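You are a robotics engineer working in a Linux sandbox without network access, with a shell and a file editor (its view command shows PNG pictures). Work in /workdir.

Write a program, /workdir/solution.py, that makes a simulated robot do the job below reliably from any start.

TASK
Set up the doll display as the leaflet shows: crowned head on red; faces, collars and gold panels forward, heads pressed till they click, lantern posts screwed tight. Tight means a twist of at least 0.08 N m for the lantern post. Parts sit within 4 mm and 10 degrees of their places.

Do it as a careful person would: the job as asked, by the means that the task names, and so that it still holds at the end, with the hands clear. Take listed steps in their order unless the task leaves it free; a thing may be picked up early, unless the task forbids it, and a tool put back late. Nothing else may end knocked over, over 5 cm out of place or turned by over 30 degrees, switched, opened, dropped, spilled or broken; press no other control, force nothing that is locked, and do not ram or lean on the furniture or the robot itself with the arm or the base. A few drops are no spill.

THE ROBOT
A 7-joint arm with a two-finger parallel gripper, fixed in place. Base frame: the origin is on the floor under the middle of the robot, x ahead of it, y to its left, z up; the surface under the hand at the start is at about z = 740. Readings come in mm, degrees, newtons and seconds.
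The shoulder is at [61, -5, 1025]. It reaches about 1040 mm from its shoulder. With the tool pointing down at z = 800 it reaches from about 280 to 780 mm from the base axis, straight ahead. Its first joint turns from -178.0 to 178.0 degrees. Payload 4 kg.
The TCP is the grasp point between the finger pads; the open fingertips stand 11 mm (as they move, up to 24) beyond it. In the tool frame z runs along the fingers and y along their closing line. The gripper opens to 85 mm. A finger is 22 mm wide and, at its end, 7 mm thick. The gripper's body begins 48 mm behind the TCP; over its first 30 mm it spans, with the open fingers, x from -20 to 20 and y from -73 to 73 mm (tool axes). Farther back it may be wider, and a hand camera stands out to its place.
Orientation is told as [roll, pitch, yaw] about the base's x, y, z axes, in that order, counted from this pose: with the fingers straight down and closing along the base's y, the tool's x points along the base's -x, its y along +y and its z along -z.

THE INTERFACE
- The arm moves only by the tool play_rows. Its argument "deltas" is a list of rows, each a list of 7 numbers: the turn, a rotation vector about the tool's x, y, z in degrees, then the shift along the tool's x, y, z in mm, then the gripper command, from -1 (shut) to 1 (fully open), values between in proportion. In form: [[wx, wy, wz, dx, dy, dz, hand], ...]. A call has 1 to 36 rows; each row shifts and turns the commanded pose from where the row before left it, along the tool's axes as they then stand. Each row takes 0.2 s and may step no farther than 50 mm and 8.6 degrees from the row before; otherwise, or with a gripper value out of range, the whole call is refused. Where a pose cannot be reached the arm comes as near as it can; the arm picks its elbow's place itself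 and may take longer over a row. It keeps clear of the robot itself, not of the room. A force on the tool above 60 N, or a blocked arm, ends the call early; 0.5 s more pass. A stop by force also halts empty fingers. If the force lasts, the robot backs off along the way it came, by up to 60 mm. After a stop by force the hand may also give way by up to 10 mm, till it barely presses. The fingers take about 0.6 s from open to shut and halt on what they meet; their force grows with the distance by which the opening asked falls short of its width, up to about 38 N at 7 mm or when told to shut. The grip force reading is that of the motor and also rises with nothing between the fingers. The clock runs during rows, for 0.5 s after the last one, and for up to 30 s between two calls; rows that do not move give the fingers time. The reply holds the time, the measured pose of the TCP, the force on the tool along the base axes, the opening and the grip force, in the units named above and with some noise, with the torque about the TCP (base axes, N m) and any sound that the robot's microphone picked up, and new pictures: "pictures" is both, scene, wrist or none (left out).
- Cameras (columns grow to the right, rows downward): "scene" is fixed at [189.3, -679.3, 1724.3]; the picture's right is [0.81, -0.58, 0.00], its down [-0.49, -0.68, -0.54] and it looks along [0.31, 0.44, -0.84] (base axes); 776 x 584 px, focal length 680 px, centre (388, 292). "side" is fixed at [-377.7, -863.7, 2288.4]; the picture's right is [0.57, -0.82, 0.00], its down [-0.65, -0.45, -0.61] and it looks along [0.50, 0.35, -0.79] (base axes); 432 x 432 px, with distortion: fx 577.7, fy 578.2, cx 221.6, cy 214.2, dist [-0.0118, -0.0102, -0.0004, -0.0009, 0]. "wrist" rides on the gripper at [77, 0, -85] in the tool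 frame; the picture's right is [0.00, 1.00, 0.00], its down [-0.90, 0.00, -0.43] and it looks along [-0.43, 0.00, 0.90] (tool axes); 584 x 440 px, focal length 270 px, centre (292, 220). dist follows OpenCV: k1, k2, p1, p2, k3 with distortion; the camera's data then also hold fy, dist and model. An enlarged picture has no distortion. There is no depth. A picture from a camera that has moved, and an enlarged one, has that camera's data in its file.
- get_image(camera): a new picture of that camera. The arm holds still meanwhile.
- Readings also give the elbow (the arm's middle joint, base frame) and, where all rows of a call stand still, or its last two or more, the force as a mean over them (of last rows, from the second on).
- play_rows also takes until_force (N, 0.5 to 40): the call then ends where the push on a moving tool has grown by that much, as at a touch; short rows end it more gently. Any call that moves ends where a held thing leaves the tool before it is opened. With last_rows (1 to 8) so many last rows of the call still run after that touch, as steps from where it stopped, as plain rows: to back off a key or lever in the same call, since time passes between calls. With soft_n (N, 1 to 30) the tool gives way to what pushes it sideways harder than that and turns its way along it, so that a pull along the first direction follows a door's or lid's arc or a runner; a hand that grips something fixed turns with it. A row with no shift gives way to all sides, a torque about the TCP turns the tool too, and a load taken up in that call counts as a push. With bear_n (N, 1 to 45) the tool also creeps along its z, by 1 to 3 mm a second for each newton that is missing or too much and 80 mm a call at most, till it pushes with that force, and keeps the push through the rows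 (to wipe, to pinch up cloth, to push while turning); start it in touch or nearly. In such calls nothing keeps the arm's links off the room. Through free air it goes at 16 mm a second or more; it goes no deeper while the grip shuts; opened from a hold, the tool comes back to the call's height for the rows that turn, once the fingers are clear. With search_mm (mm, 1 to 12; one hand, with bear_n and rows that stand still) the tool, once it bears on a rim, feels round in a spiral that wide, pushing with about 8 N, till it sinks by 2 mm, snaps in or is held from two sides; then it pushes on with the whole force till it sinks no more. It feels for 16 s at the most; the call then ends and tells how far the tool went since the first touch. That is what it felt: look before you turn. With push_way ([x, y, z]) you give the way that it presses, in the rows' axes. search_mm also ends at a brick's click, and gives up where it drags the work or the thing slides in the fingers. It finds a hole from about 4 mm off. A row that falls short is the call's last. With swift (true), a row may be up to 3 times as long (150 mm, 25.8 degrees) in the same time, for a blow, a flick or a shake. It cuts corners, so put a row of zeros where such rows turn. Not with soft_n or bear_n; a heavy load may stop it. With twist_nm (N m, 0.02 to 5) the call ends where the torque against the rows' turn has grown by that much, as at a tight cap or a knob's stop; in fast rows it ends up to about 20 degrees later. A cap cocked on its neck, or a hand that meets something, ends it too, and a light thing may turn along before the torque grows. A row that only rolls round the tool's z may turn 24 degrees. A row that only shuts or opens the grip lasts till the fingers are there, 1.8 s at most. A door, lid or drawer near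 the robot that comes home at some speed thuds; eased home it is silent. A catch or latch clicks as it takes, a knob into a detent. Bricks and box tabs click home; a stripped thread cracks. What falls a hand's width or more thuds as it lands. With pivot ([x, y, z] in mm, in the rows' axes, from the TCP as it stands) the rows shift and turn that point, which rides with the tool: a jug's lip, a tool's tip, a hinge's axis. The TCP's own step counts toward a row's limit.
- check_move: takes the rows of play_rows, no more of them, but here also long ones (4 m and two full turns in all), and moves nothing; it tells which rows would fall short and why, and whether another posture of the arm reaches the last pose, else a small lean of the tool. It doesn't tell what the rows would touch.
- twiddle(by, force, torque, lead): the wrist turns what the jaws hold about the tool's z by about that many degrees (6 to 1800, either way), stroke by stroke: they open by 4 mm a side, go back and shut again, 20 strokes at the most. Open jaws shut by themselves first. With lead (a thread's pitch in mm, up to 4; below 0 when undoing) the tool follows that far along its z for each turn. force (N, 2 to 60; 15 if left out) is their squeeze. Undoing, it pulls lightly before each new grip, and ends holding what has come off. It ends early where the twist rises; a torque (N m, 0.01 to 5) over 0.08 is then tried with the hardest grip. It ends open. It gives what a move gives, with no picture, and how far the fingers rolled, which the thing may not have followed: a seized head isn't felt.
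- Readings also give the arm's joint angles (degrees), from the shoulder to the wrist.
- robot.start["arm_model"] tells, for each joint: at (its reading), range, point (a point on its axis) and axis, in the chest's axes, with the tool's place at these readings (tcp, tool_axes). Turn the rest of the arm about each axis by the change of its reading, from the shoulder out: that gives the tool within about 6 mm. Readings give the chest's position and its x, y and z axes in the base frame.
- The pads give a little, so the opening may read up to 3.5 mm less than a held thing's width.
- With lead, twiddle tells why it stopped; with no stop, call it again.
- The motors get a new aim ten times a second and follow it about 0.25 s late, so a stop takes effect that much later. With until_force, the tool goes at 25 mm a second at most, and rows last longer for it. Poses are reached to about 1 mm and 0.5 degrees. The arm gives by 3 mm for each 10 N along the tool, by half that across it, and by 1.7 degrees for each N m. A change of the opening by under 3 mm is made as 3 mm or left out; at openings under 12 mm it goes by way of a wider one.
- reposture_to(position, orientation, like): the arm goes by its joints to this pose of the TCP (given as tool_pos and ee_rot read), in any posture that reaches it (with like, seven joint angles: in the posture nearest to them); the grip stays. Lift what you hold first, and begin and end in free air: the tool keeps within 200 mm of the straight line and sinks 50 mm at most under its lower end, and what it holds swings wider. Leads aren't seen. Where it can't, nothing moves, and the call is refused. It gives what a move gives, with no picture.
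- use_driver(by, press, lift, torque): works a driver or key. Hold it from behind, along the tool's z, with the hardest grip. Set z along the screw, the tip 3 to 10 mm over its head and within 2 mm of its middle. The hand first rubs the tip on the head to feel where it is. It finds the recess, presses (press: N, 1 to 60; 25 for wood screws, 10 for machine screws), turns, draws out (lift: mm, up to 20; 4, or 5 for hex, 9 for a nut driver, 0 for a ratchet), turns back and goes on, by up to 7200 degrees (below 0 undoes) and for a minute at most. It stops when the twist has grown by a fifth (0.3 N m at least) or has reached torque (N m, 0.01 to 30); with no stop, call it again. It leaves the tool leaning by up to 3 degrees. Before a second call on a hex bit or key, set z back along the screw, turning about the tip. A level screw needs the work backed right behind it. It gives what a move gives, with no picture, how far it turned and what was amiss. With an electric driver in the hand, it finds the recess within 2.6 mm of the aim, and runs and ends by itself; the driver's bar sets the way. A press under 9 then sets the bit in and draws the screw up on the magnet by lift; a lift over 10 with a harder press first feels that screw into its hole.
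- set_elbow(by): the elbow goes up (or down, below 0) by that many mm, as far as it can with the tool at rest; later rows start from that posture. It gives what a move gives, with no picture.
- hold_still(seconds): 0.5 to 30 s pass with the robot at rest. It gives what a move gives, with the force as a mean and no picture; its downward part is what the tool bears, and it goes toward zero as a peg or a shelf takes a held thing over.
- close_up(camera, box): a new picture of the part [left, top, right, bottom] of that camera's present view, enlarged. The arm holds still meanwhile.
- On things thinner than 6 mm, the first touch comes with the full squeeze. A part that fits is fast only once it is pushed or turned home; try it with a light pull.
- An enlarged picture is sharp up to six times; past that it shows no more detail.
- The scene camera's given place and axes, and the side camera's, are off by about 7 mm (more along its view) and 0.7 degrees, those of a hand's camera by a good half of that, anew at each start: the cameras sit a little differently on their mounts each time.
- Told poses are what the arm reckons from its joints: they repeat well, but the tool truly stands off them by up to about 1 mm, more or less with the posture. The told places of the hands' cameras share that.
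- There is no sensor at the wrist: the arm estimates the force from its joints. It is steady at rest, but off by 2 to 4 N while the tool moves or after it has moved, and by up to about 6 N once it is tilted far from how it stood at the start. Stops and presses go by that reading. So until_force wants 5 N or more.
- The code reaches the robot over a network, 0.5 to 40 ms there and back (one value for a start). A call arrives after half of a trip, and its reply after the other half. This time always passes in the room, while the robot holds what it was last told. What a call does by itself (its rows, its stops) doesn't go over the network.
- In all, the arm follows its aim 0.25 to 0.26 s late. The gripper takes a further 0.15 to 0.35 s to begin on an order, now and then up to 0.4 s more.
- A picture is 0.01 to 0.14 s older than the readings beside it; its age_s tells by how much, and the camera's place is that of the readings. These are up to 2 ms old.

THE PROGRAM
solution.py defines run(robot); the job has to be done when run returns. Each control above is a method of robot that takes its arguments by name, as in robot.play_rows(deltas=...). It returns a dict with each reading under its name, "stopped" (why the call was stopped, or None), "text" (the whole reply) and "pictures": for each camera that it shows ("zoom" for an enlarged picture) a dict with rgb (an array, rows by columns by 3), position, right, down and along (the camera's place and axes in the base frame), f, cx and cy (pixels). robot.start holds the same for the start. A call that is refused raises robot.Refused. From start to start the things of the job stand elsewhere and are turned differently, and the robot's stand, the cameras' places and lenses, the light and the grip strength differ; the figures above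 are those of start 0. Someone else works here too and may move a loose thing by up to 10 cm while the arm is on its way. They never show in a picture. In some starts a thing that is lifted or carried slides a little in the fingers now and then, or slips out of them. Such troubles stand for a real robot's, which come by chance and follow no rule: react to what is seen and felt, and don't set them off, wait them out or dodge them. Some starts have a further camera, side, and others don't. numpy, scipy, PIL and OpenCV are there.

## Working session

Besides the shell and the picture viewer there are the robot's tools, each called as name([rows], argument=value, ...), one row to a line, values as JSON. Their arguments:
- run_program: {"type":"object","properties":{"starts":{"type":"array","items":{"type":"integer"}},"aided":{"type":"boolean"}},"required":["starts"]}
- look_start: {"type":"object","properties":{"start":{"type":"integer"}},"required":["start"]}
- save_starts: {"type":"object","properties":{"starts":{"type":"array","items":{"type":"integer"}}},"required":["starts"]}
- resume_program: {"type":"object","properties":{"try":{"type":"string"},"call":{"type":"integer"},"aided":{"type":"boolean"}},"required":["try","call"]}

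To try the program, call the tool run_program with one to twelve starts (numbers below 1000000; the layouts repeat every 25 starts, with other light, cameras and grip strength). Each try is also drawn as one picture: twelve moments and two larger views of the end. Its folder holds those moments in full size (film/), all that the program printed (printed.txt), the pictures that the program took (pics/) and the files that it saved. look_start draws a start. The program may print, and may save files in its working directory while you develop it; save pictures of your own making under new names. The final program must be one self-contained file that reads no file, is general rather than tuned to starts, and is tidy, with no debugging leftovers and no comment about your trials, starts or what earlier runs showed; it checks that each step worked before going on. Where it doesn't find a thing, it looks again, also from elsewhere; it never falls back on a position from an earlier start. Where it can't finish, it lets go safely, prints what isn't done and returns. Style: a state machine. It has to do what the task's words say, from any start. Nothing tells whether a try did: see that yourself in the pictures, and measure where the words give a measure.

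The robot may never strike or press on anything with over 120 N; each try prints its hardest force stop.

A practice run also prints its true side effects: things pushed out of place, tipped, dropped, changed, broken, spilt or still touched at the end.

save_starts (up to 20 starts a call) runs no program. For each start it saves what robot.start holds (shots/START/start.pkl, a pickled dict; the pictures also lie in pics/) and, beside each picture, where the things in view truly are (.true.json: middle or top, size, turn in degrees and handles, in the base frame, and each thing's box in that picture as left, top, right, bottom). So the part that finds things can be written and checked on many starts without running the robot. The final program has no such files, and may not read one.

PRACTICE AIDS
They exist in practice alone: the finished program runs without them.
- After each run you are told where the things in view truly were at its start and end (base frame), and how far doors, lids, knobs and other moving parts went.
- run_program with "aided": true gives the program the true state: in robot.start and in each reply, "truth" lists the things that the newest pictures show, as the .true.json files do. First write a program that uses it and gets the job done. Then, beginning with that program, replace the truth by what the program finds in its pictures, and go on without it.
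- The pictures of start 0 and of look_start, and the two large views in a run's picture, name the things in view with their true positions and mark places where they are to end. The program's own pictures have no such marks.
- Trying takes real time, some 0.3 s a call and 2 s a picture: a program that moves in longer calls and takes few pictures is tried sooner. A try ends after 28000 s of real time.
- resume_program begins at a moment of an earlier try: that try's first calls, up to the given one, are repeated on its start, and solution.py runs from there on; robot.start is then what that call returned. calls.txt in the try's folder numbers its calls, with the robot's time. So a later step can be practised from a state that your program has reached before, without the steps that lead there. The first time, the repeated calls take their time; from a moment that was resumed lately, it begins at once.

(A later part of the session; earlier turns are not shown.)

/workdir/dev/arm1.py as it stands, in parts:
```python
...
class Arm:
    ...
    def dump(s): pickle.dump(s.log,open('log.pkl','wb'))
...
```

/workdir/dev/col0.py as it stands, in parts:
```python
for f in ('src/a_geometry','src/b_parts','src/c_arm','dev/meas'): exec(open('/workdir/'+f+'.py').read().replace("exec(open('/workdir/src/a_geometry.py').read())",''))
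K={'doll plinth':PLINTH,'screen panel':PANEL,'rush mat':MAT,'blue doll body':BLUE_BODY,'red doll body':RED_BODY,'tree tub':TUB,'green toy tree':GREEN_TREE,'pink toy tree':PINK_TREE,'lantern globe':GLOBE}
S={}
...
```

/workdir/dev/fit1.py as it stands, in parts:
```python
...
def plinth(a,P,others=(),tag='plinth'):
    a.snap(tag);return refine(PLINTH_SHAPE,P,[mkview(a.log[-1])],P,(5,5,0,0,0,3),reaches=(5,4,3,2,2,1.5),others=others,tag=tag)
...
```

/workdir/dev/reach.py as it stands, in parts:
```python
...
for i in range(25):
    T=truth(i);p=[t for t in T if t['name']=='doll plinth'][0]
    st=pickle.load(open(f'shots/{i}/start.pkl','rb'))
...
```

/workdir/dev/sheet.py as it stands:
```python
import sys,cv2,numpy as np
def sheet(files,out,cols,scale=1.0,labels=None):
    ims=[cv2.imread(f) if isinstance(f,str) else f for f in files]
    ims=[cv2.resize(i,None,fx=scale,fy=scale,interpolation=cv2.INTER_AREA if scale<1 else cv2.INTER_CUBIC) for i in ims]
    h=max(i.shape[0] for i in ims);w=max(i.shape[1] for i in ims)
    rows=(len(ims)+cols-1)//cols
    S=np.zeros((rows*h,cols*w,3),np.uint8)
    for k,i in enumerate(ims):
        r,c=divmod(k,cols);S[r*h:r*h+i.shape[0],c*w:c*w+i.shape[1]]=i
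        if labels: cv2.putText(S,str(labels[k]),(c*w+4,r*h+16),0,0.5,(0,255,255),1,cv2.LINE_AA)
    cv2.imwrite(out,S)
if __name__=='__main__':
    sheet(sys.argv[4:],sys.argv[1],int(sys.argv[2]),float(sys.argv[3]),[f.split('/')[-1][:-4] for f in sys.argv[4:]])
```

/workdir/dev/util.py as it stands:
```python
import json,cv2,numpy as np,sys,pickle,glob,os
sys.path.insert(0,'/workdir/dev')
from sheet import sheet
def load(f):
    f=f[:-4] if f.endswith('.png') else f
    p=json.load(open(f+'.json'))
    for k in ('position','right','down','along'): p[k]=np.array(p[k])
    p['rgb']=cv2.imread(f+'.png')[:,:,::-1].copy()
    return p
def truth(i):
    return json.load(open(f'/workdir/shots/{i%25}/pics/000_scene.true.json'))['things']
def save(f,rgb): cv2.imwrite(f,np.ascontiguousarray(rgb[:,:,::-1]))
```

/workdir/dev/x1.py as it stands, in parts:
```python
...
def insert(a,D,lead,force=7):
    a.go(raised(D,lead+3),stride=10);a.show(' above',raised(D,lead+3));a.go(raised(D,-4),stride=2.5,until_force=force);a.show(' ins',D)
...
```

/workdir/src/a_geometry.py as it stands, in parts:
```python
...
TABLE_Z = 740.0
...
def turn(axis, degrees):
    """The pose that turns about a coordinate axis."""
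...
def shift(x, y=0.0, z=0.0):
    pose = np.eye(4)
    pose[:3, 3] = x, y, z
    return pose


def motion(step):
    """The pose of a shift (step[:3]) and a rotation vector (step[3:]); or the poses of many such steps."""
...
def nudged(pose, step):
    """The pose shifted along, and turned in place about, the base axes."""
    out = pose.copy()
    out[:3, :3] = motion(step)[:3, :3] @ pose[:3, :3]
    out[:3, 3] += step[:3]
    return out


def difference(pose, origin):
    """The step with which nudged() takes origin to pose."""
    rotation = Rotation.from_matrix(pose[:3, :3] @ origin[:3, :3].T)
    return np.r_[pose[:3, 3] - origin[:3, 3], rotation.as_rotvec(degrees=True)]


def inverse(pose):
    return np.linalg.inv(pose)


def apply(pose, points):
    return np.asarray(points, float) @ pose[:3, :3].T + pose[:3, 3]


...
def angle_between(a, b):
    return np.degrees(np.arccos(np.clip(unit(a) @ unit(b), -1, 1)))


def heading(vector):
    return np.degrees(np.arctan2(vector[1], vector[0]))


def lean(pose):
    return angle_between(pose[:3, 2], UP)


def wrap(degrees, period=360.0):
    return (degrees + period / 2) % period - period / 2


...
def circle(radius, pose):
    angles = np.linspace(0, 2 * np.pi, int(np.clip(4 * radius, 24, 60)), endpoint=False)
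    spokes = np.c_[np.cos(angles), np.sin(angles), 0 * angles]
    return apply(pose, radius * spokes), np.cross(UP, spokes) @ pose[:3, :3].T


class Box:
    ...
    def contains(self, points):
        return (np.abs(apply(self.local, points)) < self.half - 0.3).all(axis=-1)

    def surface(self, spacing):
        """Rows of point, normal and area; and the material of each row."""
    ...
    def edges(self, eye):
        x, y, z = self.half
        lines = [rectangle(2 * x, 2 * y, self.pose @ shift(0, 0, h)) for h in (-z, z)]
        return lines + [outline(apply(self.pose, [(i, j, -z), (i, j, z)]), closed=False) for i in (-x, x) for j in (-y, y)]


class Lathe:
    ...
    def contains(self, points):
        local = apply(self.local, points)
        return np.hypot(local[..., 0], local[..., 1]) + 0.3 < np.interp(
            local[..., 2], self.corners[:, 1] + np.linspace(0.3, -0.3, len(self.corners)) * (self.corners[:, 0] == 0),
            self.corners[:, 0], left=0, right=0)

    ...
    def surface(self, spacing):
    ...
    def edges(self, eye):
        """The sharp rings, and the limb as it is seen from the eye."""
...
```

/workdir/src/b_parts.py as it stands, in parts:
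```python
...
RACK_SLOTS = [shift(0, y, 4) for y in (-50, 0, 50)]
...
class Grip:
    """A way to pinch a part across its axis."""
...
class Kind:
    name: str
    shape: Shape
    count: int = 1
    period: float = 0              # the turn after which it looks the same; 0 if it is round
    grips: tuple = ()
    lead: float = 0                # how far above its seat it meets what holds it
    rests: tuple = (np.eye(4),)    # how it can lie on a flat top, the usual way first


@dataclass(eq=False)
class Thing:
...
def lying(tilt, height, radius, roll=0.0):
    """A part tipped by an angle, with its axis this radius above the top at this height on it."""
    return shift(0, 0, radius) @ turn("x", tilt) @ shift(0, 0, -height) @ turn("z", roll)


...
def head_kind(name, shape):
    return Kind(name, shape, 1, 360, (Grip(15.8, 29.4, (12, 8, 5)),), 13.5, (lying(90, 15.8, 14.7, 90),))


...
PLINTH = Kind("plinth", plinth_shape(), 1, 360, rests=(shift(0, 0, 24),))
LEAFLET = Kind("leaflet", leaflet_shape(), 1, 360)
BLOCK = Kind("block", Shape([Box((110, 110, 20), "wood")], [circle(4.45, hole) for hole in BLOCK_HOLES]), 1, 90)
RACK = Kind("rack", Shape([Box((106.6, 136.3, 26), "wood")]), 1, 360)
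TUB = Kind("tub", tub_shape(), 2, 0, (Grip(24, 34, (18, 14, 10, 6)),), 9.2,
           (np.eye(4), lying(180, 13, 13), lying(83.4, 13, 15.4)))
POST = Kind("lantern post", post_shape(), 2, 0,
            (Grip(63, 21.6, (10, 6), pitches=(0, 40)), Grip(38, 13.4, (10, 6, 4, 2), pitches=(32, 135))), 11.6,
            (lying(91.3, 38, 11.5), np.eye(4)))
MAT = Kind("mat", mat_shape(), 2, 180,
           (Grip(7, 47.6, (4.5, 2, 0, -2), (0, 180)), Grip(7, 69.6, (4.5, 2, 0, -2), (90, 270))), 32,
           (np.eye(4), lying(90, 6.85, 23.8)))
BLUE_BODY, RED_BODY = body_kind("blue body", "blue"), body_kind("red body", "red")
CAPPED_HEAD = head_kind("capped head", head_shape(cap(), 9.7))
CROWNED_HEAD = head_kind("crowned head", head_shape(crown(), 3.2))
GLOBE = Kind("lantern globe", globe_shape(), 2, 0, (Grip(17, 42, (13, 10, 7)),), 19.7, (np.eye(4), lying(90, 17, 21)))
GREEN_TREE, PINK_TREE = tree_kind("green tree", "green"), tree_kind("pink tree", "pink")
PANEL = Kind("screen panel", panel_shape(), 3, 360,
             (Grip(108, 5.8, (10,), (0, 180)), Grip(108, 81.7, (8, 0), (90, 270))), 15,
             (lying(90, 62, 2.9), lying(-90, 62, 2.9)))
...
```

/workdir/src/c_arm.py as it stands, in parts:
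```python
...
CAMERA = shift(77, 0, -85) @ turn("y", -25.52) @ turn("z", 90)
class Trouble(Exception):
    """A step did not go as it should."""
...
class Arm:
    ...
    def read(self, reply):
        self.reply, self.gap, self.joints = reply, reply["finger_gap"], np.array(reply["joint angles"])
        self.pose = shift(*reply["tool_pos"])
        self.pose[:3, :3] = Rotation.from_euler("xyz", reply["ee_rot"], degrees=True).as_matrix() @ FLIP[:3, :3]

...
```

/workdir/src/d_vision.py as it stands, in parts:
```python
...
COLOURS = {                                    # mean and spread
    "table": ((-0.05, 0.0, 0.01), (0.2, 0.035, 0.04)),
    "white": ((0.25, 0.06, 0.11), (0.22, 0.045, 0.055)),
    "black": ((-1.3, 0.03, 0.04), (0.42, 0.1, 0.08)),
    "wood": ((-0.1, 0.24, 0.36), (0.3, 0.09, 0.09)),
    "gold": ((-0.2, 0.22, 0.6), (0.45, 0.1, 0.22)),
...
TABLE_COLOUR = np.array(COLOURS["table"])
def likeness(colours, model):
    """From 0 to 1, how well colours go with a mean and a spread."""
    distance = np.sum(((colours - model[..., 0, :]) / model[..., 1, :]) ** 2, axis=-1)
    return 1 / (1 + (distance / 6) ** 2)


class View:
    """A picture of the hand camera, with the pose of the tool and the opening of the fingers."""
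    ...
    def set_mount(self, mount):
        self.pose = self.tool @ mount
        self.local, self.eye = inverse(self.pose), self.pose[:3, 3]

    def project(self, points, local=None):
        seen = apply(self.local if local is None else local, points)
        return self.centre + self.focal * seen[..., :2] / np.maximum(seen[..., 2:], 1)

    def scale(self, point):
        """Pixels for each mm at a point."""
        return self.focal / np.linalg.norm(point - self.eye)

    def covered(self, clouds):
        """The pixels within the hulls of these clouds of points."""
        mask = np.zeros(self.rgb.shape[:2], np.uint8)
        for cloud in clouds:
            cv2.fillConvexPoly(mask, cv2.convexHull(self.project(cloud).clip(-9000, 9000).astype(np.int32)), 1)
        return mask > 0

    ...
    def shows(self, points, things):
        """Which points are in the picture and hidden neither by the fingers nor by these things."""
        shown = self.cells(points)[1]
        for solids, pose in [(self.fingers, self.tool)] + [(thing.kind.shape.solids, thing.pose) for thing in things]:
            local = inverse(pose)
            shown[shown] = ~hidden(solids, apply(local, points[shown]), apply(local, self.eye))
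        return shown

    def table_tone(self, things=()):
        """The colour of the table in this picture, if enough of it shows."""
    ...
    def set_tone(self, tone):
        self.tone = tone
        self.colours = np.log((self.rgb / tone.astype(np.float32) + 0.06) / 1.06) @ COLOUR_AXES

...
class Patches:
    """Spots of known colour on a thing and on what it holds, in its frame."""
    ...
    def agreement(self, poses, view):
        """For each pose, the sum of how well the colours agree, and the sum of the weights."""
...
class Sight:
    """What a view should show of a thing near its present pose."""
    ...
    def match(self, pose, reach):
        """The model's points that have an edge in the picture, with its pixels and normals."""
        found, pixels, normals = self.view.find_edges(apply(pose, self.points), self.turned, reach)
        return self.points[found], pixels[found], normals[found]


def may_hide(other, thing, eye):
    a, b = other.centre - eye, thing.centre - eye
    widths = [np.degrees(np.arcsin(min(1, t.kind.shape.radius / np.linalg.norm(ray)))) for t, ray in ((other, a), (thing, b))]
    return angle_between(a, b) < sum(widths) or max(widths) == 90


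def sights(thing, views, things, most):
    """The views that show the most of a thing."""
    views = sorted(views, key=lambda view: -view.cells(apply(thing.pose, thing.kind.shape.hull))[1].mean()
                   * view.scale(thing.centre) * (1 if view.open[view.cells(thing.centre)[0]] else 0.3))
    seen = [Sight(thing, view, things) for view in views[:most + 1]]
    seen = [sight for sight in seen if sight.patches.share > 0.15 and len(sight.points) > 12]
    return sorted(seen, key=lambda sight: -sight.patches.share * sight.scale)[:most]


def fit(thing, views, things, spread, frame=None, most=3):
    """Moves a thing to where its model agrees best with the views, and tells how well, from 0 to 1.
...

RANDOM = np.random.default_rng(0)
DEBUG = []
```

```bash
cd /workdir; python - <<'EOF'
s=open('/workdir/src/d_vision.py').read()
s=s.replace('''RANDOM = np.random.default_rng(0)
DEBUG = []
''','''def leeway(thing, shift_by, turn_by):
    """The spread for fitting a thing that rests on something."""
    if 30 < lean(thing.pose) < 150:
        rolls = thing.kind.period == 360 and thing.kind is not PANEL
        return shift_by, shift_by, 0.5, 2 * turn_by * rolls, 1.0 + 0.5 * turn_by * rolls, turn_by
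    return shift_by, shift_by, 0.3, 0, 0, turn_by * (thing.kind.period > 0)


def ground(point, things):
    """The height of the flat top that lies under a point."""
    for thing in things:
        if thing.kind in (PLINTH, BLOCK):
            x, y, _ = apply(inverse(thing.pose), point)
            if (np.abs([x, y]) < thing.kind.shape.bounds[1, :2]).all():
                return thing.pose[2, 3] + (20 if thing.kind is BLOCK else 0)
    return TABLE_Z


def mismatch(kind, a, b):
    """The angle between two poses of a part, as far as it shows."""
    yaws = np.arange(0, 360, kind.period or 360)
    if kind.period == 0:
        return angle_between(a[:3, 2], b[:3, 2])
    return min(np.linalg.norm(difference(a @ turn("z", yaw), b)[3:]) for yaw in yaws)


def recognise(thing, views, things, rests, reach):
    """Fits a thing that is near its present place, in any of these ways of resting and turned anyhow."""
    kind, (x, y, _) = thing.kind, thing.centre
    count = 500 * min(len(rests), 6) * (3 if kind.period else 1)
    rests = np.array([shift(*-apply(rest, kind.shape.centre)[:2]) @ rest for rest in rests])
    steps = np.zeros((count, 6)) + [x, y, ground(thing.centre, [other for other in things if other is not thing]), 0, 0, 0]
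    steps[:, :2] += RANDOM.normal(0, reach, (count, 2))
    steps[:, 5] = RANDOM.uniform(-180, 180, count)
    poses = motion(steps) @ rests[RANDOM.integers(len(rests), size=count)]
    patches = Patches(thing, [other for other in things if other.holder is thing])
    agreed, weight = sum(patches.agreement(poses, view) for view in by_sight(thing, views)[:3])
    merit = agreed / (weight + 0.1 * weight.max() + 1e-6)
    tried, results = [], [(0.0, thing.pose)]
    for k in np.argsort(-merit)[:200]:
        if len(tried) < 4 and merit[k] > max(0.15, 0.8 * merit.max()) and all(mismatch(kind, poses[k], pose) > 40 for pose in tried):
            thing.pose = poses[k]
            tried.append(poses[k])
            results.append((fit(thing, views, things, leeway(thing, 1 + reach / 2, 12)), thing.pose))
    quality, thing.pose = max(results, key=lambda result: result[0])
    return quality


def look_of(kind):
    """The material that shows most from above, the radius of its patch and its height."""
    points, normals, areas, materials = kind.shape.surface(4.0)
    areas = areas * np.maximum(normals @ kind.rests[0][2, :3], 0)
    name = max(COLOURS, key=lambda name: areas[materials == name].sum())
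    areas = areas * (materials == name)
    return name, np.sqrt(areas.sum() / np.pi), np.average(apply(kind.rests[0], points)[:, 2], weights=areas)


def spots(kind, views, things, count):
    """Places where a patch of a kind's colour stands apart and is none of the known things."""
    name, radius, height = look_of(kind)
    grid = np.moveaxis(np.mgrid[-150:1050:4.0, -1000:1000:4.0, TABLE_Z + height:TABLE_Z + height + 1], 0, -1)[:, :, 0]
    sums = np.zeros((3,) + grid.shape[:2])
    for view in views:
        cells, inside = view.cells(grid)
        inside &= view.open[cells]
        cells = cells[0][inside], cells[1][inside]
        colours = view.colours[cells]
        known = likeness(colours, TABLE_COLOUR)
        for thing in things:
            on = view.covered([apply(thing.pose, thing.kind.shape.hull)])[cells]
            known[on] = np.maximum(known[on], likeness(colours[on], np.array(COLOURS[look_of(thing.kind)[0]])))
        sums[:, inside] += [likeness(colours, np.array(COLOURS[name])) * (1 - known), known, np.ones(len(known))]
    patch, known = sums[:2] / np.maximum(sums[2], 1)
    inner, outer = 2 * radius / 4, 2 * (kind.shape.radius + 20) / 4
    response = ndimage.gaussian_filter(patch, inner / 4) * ndimage.uniform_filter(known, int(outer)) ** 2
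    peaks = (response == ndimage.maximum_filter(response, int(outer / 2))) & (response > 0.01)
    return grid[peaks][np.argsort(-response[peaks])][:count]


def overlap(thing, things):
    """The share of a thing's surface that lies within other things."""
    points = apply(thing.pose, thing.kind.shape.surface(4.0)[0][::3])
    points = (points + thing.centre) / 2
    return np.mean(np.any([solid.contains(apply(inverse(other.pose), points))
                           for other in things for solid in other.kind.shape.solids] + [points[:, 2] < TABLE_Z], axis=0))


def with_contents(thing):
    """A thing as it is first found, with what it holds."""
    return [thing] + [Thing(PANEL, slot, thing) for slot in RACK_SLOTS if thing.kind is RACK]


def discover(kinds, views, things, usual=True):
    """Looks for one thing of each of these kinds, and adds those that it finds to the known things."""
    options = []
    for kind in dict.fromkeys(kinds):
        for spot in spots(kind, views, things, kinds.count(kind) + len(kinds) + 1):
            thing = Thing(kind, shift(*spot[:2] - apply(kind.rests[0], kind.shape.centre)[:2], TABLE_Z) @ kind.rests[0])
            rests = kind.rests[:kind.usual] if usual else kind.rests
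            options.append((recognise(thing, views, things + with_contents(thing), rests, 2 + kind.shape.radius / 5), thing))
            DEBUG2.append((kind.name, options[-1][0], thing.centre, DEBUG[-1]))
    kinds = list(kinds)
    for quality, thing in sorted(options, key=lambda option: -option[0]):
        if quality > FAIR and thing.kind in kinds and overlap(thing, things) < 0.2:
            kinds.remove(thing.kind)
            things += with_contents(thing)


def calibrate(plinth, views):
    """The camera's true mount on the hand, from views of the plinth."""
    matches = []
    for view in views:
        seen = Thing(PLINTH, plinth.pose)
        if fit(seen, [view], [], (5, 5, 5, 0.4, 0.4, 1)) > FAIR:
            sight = Sight(seen, view, [])
            if sight.patches.share > 0.5:
                matches.append((view, *sight.match(seen.pose, 1.5)))
    if len(matches) < 3:
        raise Trouble("the plinth did not show well enough to calibrate the camera")

    def model(x):
        return CAMERA @ motion(x[:6]), nudged(plinth.pose, [*x[6:9], 0, 0, x[9]])

    def misses(x):
        mount, pose = model(x)
        rows = [np.sum((pixels - view.project(points, inverse(view.tool @ mount) @ pose)) * normals, axis=1)
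                for view, points, pixels, normals in matches]
        return np.concatenate(rows + [x / [1, 1, 1, 0.1, 0.1, 0.1, 9, 9, 0.1, 9]])

    x = least_squares(misses, np.zeros(10), loss="soft_l1").x
    DEBUG2.append((x, len(matches), np.median(abs(misses(x)))))
    return model(x)


FAIR = 0.3
RANDOM = np.random.default_rng(0)
DEBUG = []
DEBUG2 = []
''')
s=s.replace('''def sights(thing, views, things, most):
    """The views that show the most of a thing."""
    views = sorted(views, key=lambda view: -view.cells(apply(thing.pose, thing.kind.shape.hull))[1].mean()
                   * view.scale(thing.centre) * (1 if view.open[view.cells(thing.centre)[0]] else 0.3))
    seen = [Sight(thing, view, things) for view in views[:most + 1]]
''','''def by_sight(thing, views):
    """The views, with those first that show a thing whole and large."""
    def worth(view):
        cells, inside = view.cells(apply(thing.pose, thing.kind.shape.hull))
        return np.mean(inside & view.open[cells]) ** 2 * view.scale(thing.centre)

    return sorted(views, key=worth, reverse=True)


def sights(thing, views, things, most):
    seen = [Sight(thing, view, things) for view in by_sight(thing, views)[:most + 1]]
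''')
open('/workdir/src/d_vision.py','w').write(s)
s=open('/workdir/src/b_parts.py').read()
s=s.replace('''    rests: tuple = (np.eye(4),)    # how it can lie on a flat top, the usual way first
''','''    rests: tuple = (np.eye(4),)    # how it can lie on a flat top
    usual: int = 1                 # how many of these ways, counted from the first, it comes in
''')
s=s.replace('''    return Kind(name, shape, 1, 360, (Grip(15.8, 29.4, (12, 8, 5)),), 13.5, (lying(90, 15.8, 14.7, 90),))''',
'''    rests = tuple(lying(tilt, 15.8, 14.7, roll) for tilt in (90, 70, 110) for roll in range(90, 450, 45))
    return Kind(name, shape, 1, 360, (Grip(15.8, 29.4, (12, 8, 5)),), 13.5, rests, 8)''')
open('/workdir/src/b_parts.py','w').write(s)
EOF
cat > dev/lib.py <<'EOF'
import sys,time;sys.path.insert(0,'/workdir/dev')
from util import *
for f in sorted(glob.glob('/workdir/src/[a-e]_*.py')): exec(compile(open(f).read(),f,'exec'))
np.set_printoptions(precision=2,suppress=True,linewidth=170)
KN={'doll plinth':PLINTH,'screen panel':PANEL,'rush mat':MAT,'blue doll body':BLUE_BODY,'red doll body':RED_BODY,'tree tub':TUB,'green toy tree':GREEN_TREE,'pink toy tree':PINK_TREE,'lantern globe':GLOBE,'capped doll head':CAPPED_HEAD,'lantern post':POST}
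def draw(view,things,scale=1.0,names=False):
    im=cv2.resize(view.rgb[:,:,::-1].astype(np.uint8),None,fx=scale,fy=scale,interpolation=cv2.INTER_CUBIC).copy()
    for t in things:
        if apply(view.local,t.centre)[2]<20: continue
        X=apply(t.pose,t.kind.shape.edges(apply(inverse(t.pose),view.eye))[0]);X=X[view.shows(X,[o for o in things if o is not t and may_hide(o,t,view.eye)])]
        for p in (view.project(X)+.5)*scale-.5: cv2.circle(im,tuple(np.round(p*16).astype(int)),9,(255,255,0),-1,cv2.LINE_AA,4)
        if names and len(X): cv2.putText(im,t.kind.name[:7],tuple((view.project(t.centre)*scale+[10,-10]).astype(int)),0,0.4,(0,255,255),1,cv2.LINE_AA)
    return im
EOF
cat > dev/v1.py <<'EOF'
exec(open('/workdir/dev/lib.py').read())
for i in map(int,sys.argv[1:]):
    L=pickle.load(open(f'/workdir/runs/018_start{i}/log.pkl','rb'));t0=time.time()
    views=[View(l['pic'],l['pose'],l['gap'],CAMERA) for l in L]
    tones=[v.table_tone() for v in views];med=np.median([t for t in tones if t is not None],0)
    for v,t in zip(views,tones): v.set_tone(med if t is None else t)
    things=[];DEBUG2.clear();discover([PLINTH],views[:9],things);t1=time.time()
    mount,things[0].pose=calibrate(things[0],views);print(i,'cal',*DEBUG2.pop(),'z',things[0].pose[2,3].round(2));t2=time.time()
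    for v in views: v.set_mount(mount)
    for ks in ([LEAFLET],[RACK],[BLOCK],[MAT,MAT],[BLUE_BODY],[RED_BODY],[GREEN_TREE],[PINK_TREE],[GLOBE,GLOBE],[TUB,TUB],[POST,POST],[CAPPED_HEAD,CROWNED_HEAD]): discover(ks,views,things)
    print('  time',round(t1-t0,1),round(t2-t1,1),round(time.time()-t2,1),len(things))
    D={}
    for n,q,c,m in DEBUG2: D.setdefault(n,[]).append(round(q,2))
    print('  ',{n[:10]:[float(x) for x in q] for n,q in D.items()})
    out=[]
    for x in truth(i):
        k=KN[x['name']];c=[t for t in things if t.kind is k]
        if not c: out.append(k.name+' MISSING');continue
        t=min(c,key=lambda t:np.linalg.norm(t.centre-x['centre']));e=(t.centre-x['centre'])[:2]
        dy=wrap(heading(t.pose[:3,0])-x['yaw'],k.period) if k.period and lean(t.pose)<30 else wrap(heading(t.pose[:3,2])-x['yaw']) if lean(t.pose)>30 else 0
        out.append('%s %.1f,%.1f,%d'%(k.name.split()[-1],*e,dy))
    print('  ',' | '.join(out))
    sheet([draw(views[j],things,1.3,True) for j in (0,1,2,3,7,8)],f'/workdir/tmp/s{i}.png',2)
    pickle.dump(([(t.kind.name,t.pose) for t in things],mount),open(f'/workdir/tmp/w{i}.pkl','wb'))
EOF
OMP_NUM_THREADS=1 python dev/v1.py 15
```

```text
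15 cal [-4.87 -0.53  6.06 -0.15 -0.02 -0.04 -0.86  4.18 -0.02  0.23] 5 0.2909816696094093 z 764.31
  time 2.0 1.5 44.4 20
   {'plinth': [0.64, 0.0], 'leaflet': [0.61], 'rack': [0.35, 0.39, 0.5], 'block': [0.76, 0.0, 0.32], 'mat': [0.72, 0.72, 0.0, 0.0, 0.0], 'blue body': [0.43, 0.0, 0.0], 'red body': [0.58, 0.25, 0.0], 'green tree': [0.68, 0.29, 0.0], 'pink tree': [0.72, 0.0, 0.0], 'lantern gl': [0.72, 0.67, 0.27, 0.14, 0.15], 'tub': [0.73, 0.76, 0.09, 0.06, 0.0], 'lantern po': [0.54, 0.59, 0.18, 0.05, 0.0], 'capped hea': [0.46, 0.15, 0.11, 0.0], 'crowned he': [0.58, 0.0, 0.39, 0.0]}
   plinth 0.2,0.3,0 | panel 0.0,-0.1,0 | panel 0.5,-0.4,0 | panel 1.0,-0.7,0 | mat -0.7,-0.6,0 | body -0.2,-0.4,-63 | tub 0.4,-0.1,0 | tree -0.4,-0.5,0 | globe -0.2,0.2,0 | mat 0.6,-0.0,0 | body 0.0,-0.0,0 | tub 0.3,-0.2,0 | tree 0.5,-1.1,0 | globe -0.5,-1.1,0 | capped head MISSING | post -0.5,-0.6,-1
```

```bash
cd /workdir && ls -la src dev
```

```text
dev:
total 168
drwxr-xr-x 3 agent agent 4096 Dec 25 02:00 .
drwxr-xr-x 9 agent agent 4096 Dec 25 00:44 ..
drwxr-xr-x 2 agent agent 4096 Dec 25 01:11 __pycache__
-rw-r--r-- 1 agent agent 5417 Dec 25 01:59 arm1.py
-rw-r--r-- 1 agent agent 2489 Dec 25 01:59 bundle.py
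-rw-r--r-- 1 agent agent 1346 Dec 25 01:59 cal0.py
-rw-r--r-- 1 agent agent 1519 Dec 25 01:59 col0.py
-rw-r--r-- 1 agent agent 1054 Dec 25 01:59 e1.py
-rw-r--r-- 1 agent agent 1249 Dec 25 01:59 e10.py
-rw-r--r-- 1 agent agent 1599 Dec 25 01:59 e2.py
-rw-r--r-- 1 agent agent 1894 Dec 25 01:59 e3.py
-rw-r--r-- 1 agent agent 1351 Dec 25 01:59 e4.py
-rw-r--r-- 1 agent agent 1935 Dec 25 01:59 e5.py
-rw-r--r-- 1 agent agent  806 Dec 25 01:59 e6.py
-rw-r--r-- 1 agent agent 1031 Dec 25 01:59 e7.py
-rw-r--r-- 1 agent agent  985 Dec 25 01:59 e8.py
-rw-r--r-- 1 agent agent 1202 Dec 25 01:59 e9.py
-rw-r--r-- 1 agent agent 1540 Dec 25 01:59 fake.py
-rw-r--r-- 1 agent agent 2310 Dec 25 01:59 fit1.py
-rw-r--r-- 1 agent agent 1052 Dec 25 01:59 handov.py
-rw-r--r-- 1 agent agent 1658 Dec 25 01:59 kin0.py
-rw-r--r-- 1 agent agent  896 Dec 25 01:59 leaf.py
-rw-r--r-- 1 agent agent 1168 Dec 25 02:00 lib.py
-rw-r--r-- 1 agent agent 3088 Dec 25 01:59 lib0.py
-rw-r--r-- 1 agent agent  663 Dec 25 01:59 m8.py
-rw-r--r-- 1 agent agent 4253 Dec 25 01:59 m_parts.py
-rw-r--r-- 1 agent agent 1100 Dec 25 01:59 m_plinth.py
-rw-r--r-- 1 agent agent 2397 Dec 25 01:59 m_tex.py
-rw-r--r-- 1 agent agent 2596 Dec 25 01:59 meas.py
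-rw-r--r-- 1 agent agent  133 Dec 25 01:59 mk.sh
-rw-r--r-- 1 agent agent 1141 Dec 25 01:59 reach.py
-rw-r--r-- 1 agent agent  769 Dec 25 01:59 sheet.py
-rw-r--r-- 1 agent agent  418 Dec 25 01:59 showlog.py
-rw-r--r-- 1 agent agent  937 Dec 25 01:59 t1.py
-rw-r--r-- 1 agent agent 1407 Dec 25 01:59 t2.py
-rw-r--r-- 1 agent agent 1699 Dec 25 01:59 t3.py
-rw-r--r-- 1 agent agent  497 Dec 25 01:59 util.py
-rw-r--r-- 1 agent agent 1745 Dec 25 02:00 v1.py
-rw-r--r-- 1 agent agent 1384 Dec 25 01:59 w0.py
-rw-r--r-- 1 agent agent 3736 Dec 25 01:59 x1.py

src:
total 72
drwxr-xr-x 2 agent agent  4096 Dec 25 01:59 .
drwxr-xr-x 9 agent agent  4096 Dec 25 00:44 ..
-rw-r--r-- 1 agent agent 11817 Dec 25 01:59 a_geometry.py
-rw-r--r-- 1 agent agent 10182 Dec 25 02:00 b_parts.py
-rw-r--r-- 1 agent agent  5296 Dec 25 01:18 c_arm.py
-rw-r--r-- 1 agent agent 20741 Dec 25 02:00 d_vision.py
-rw-r--r-- 1 agent agent  7982 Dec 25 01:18 e_plan.py
```

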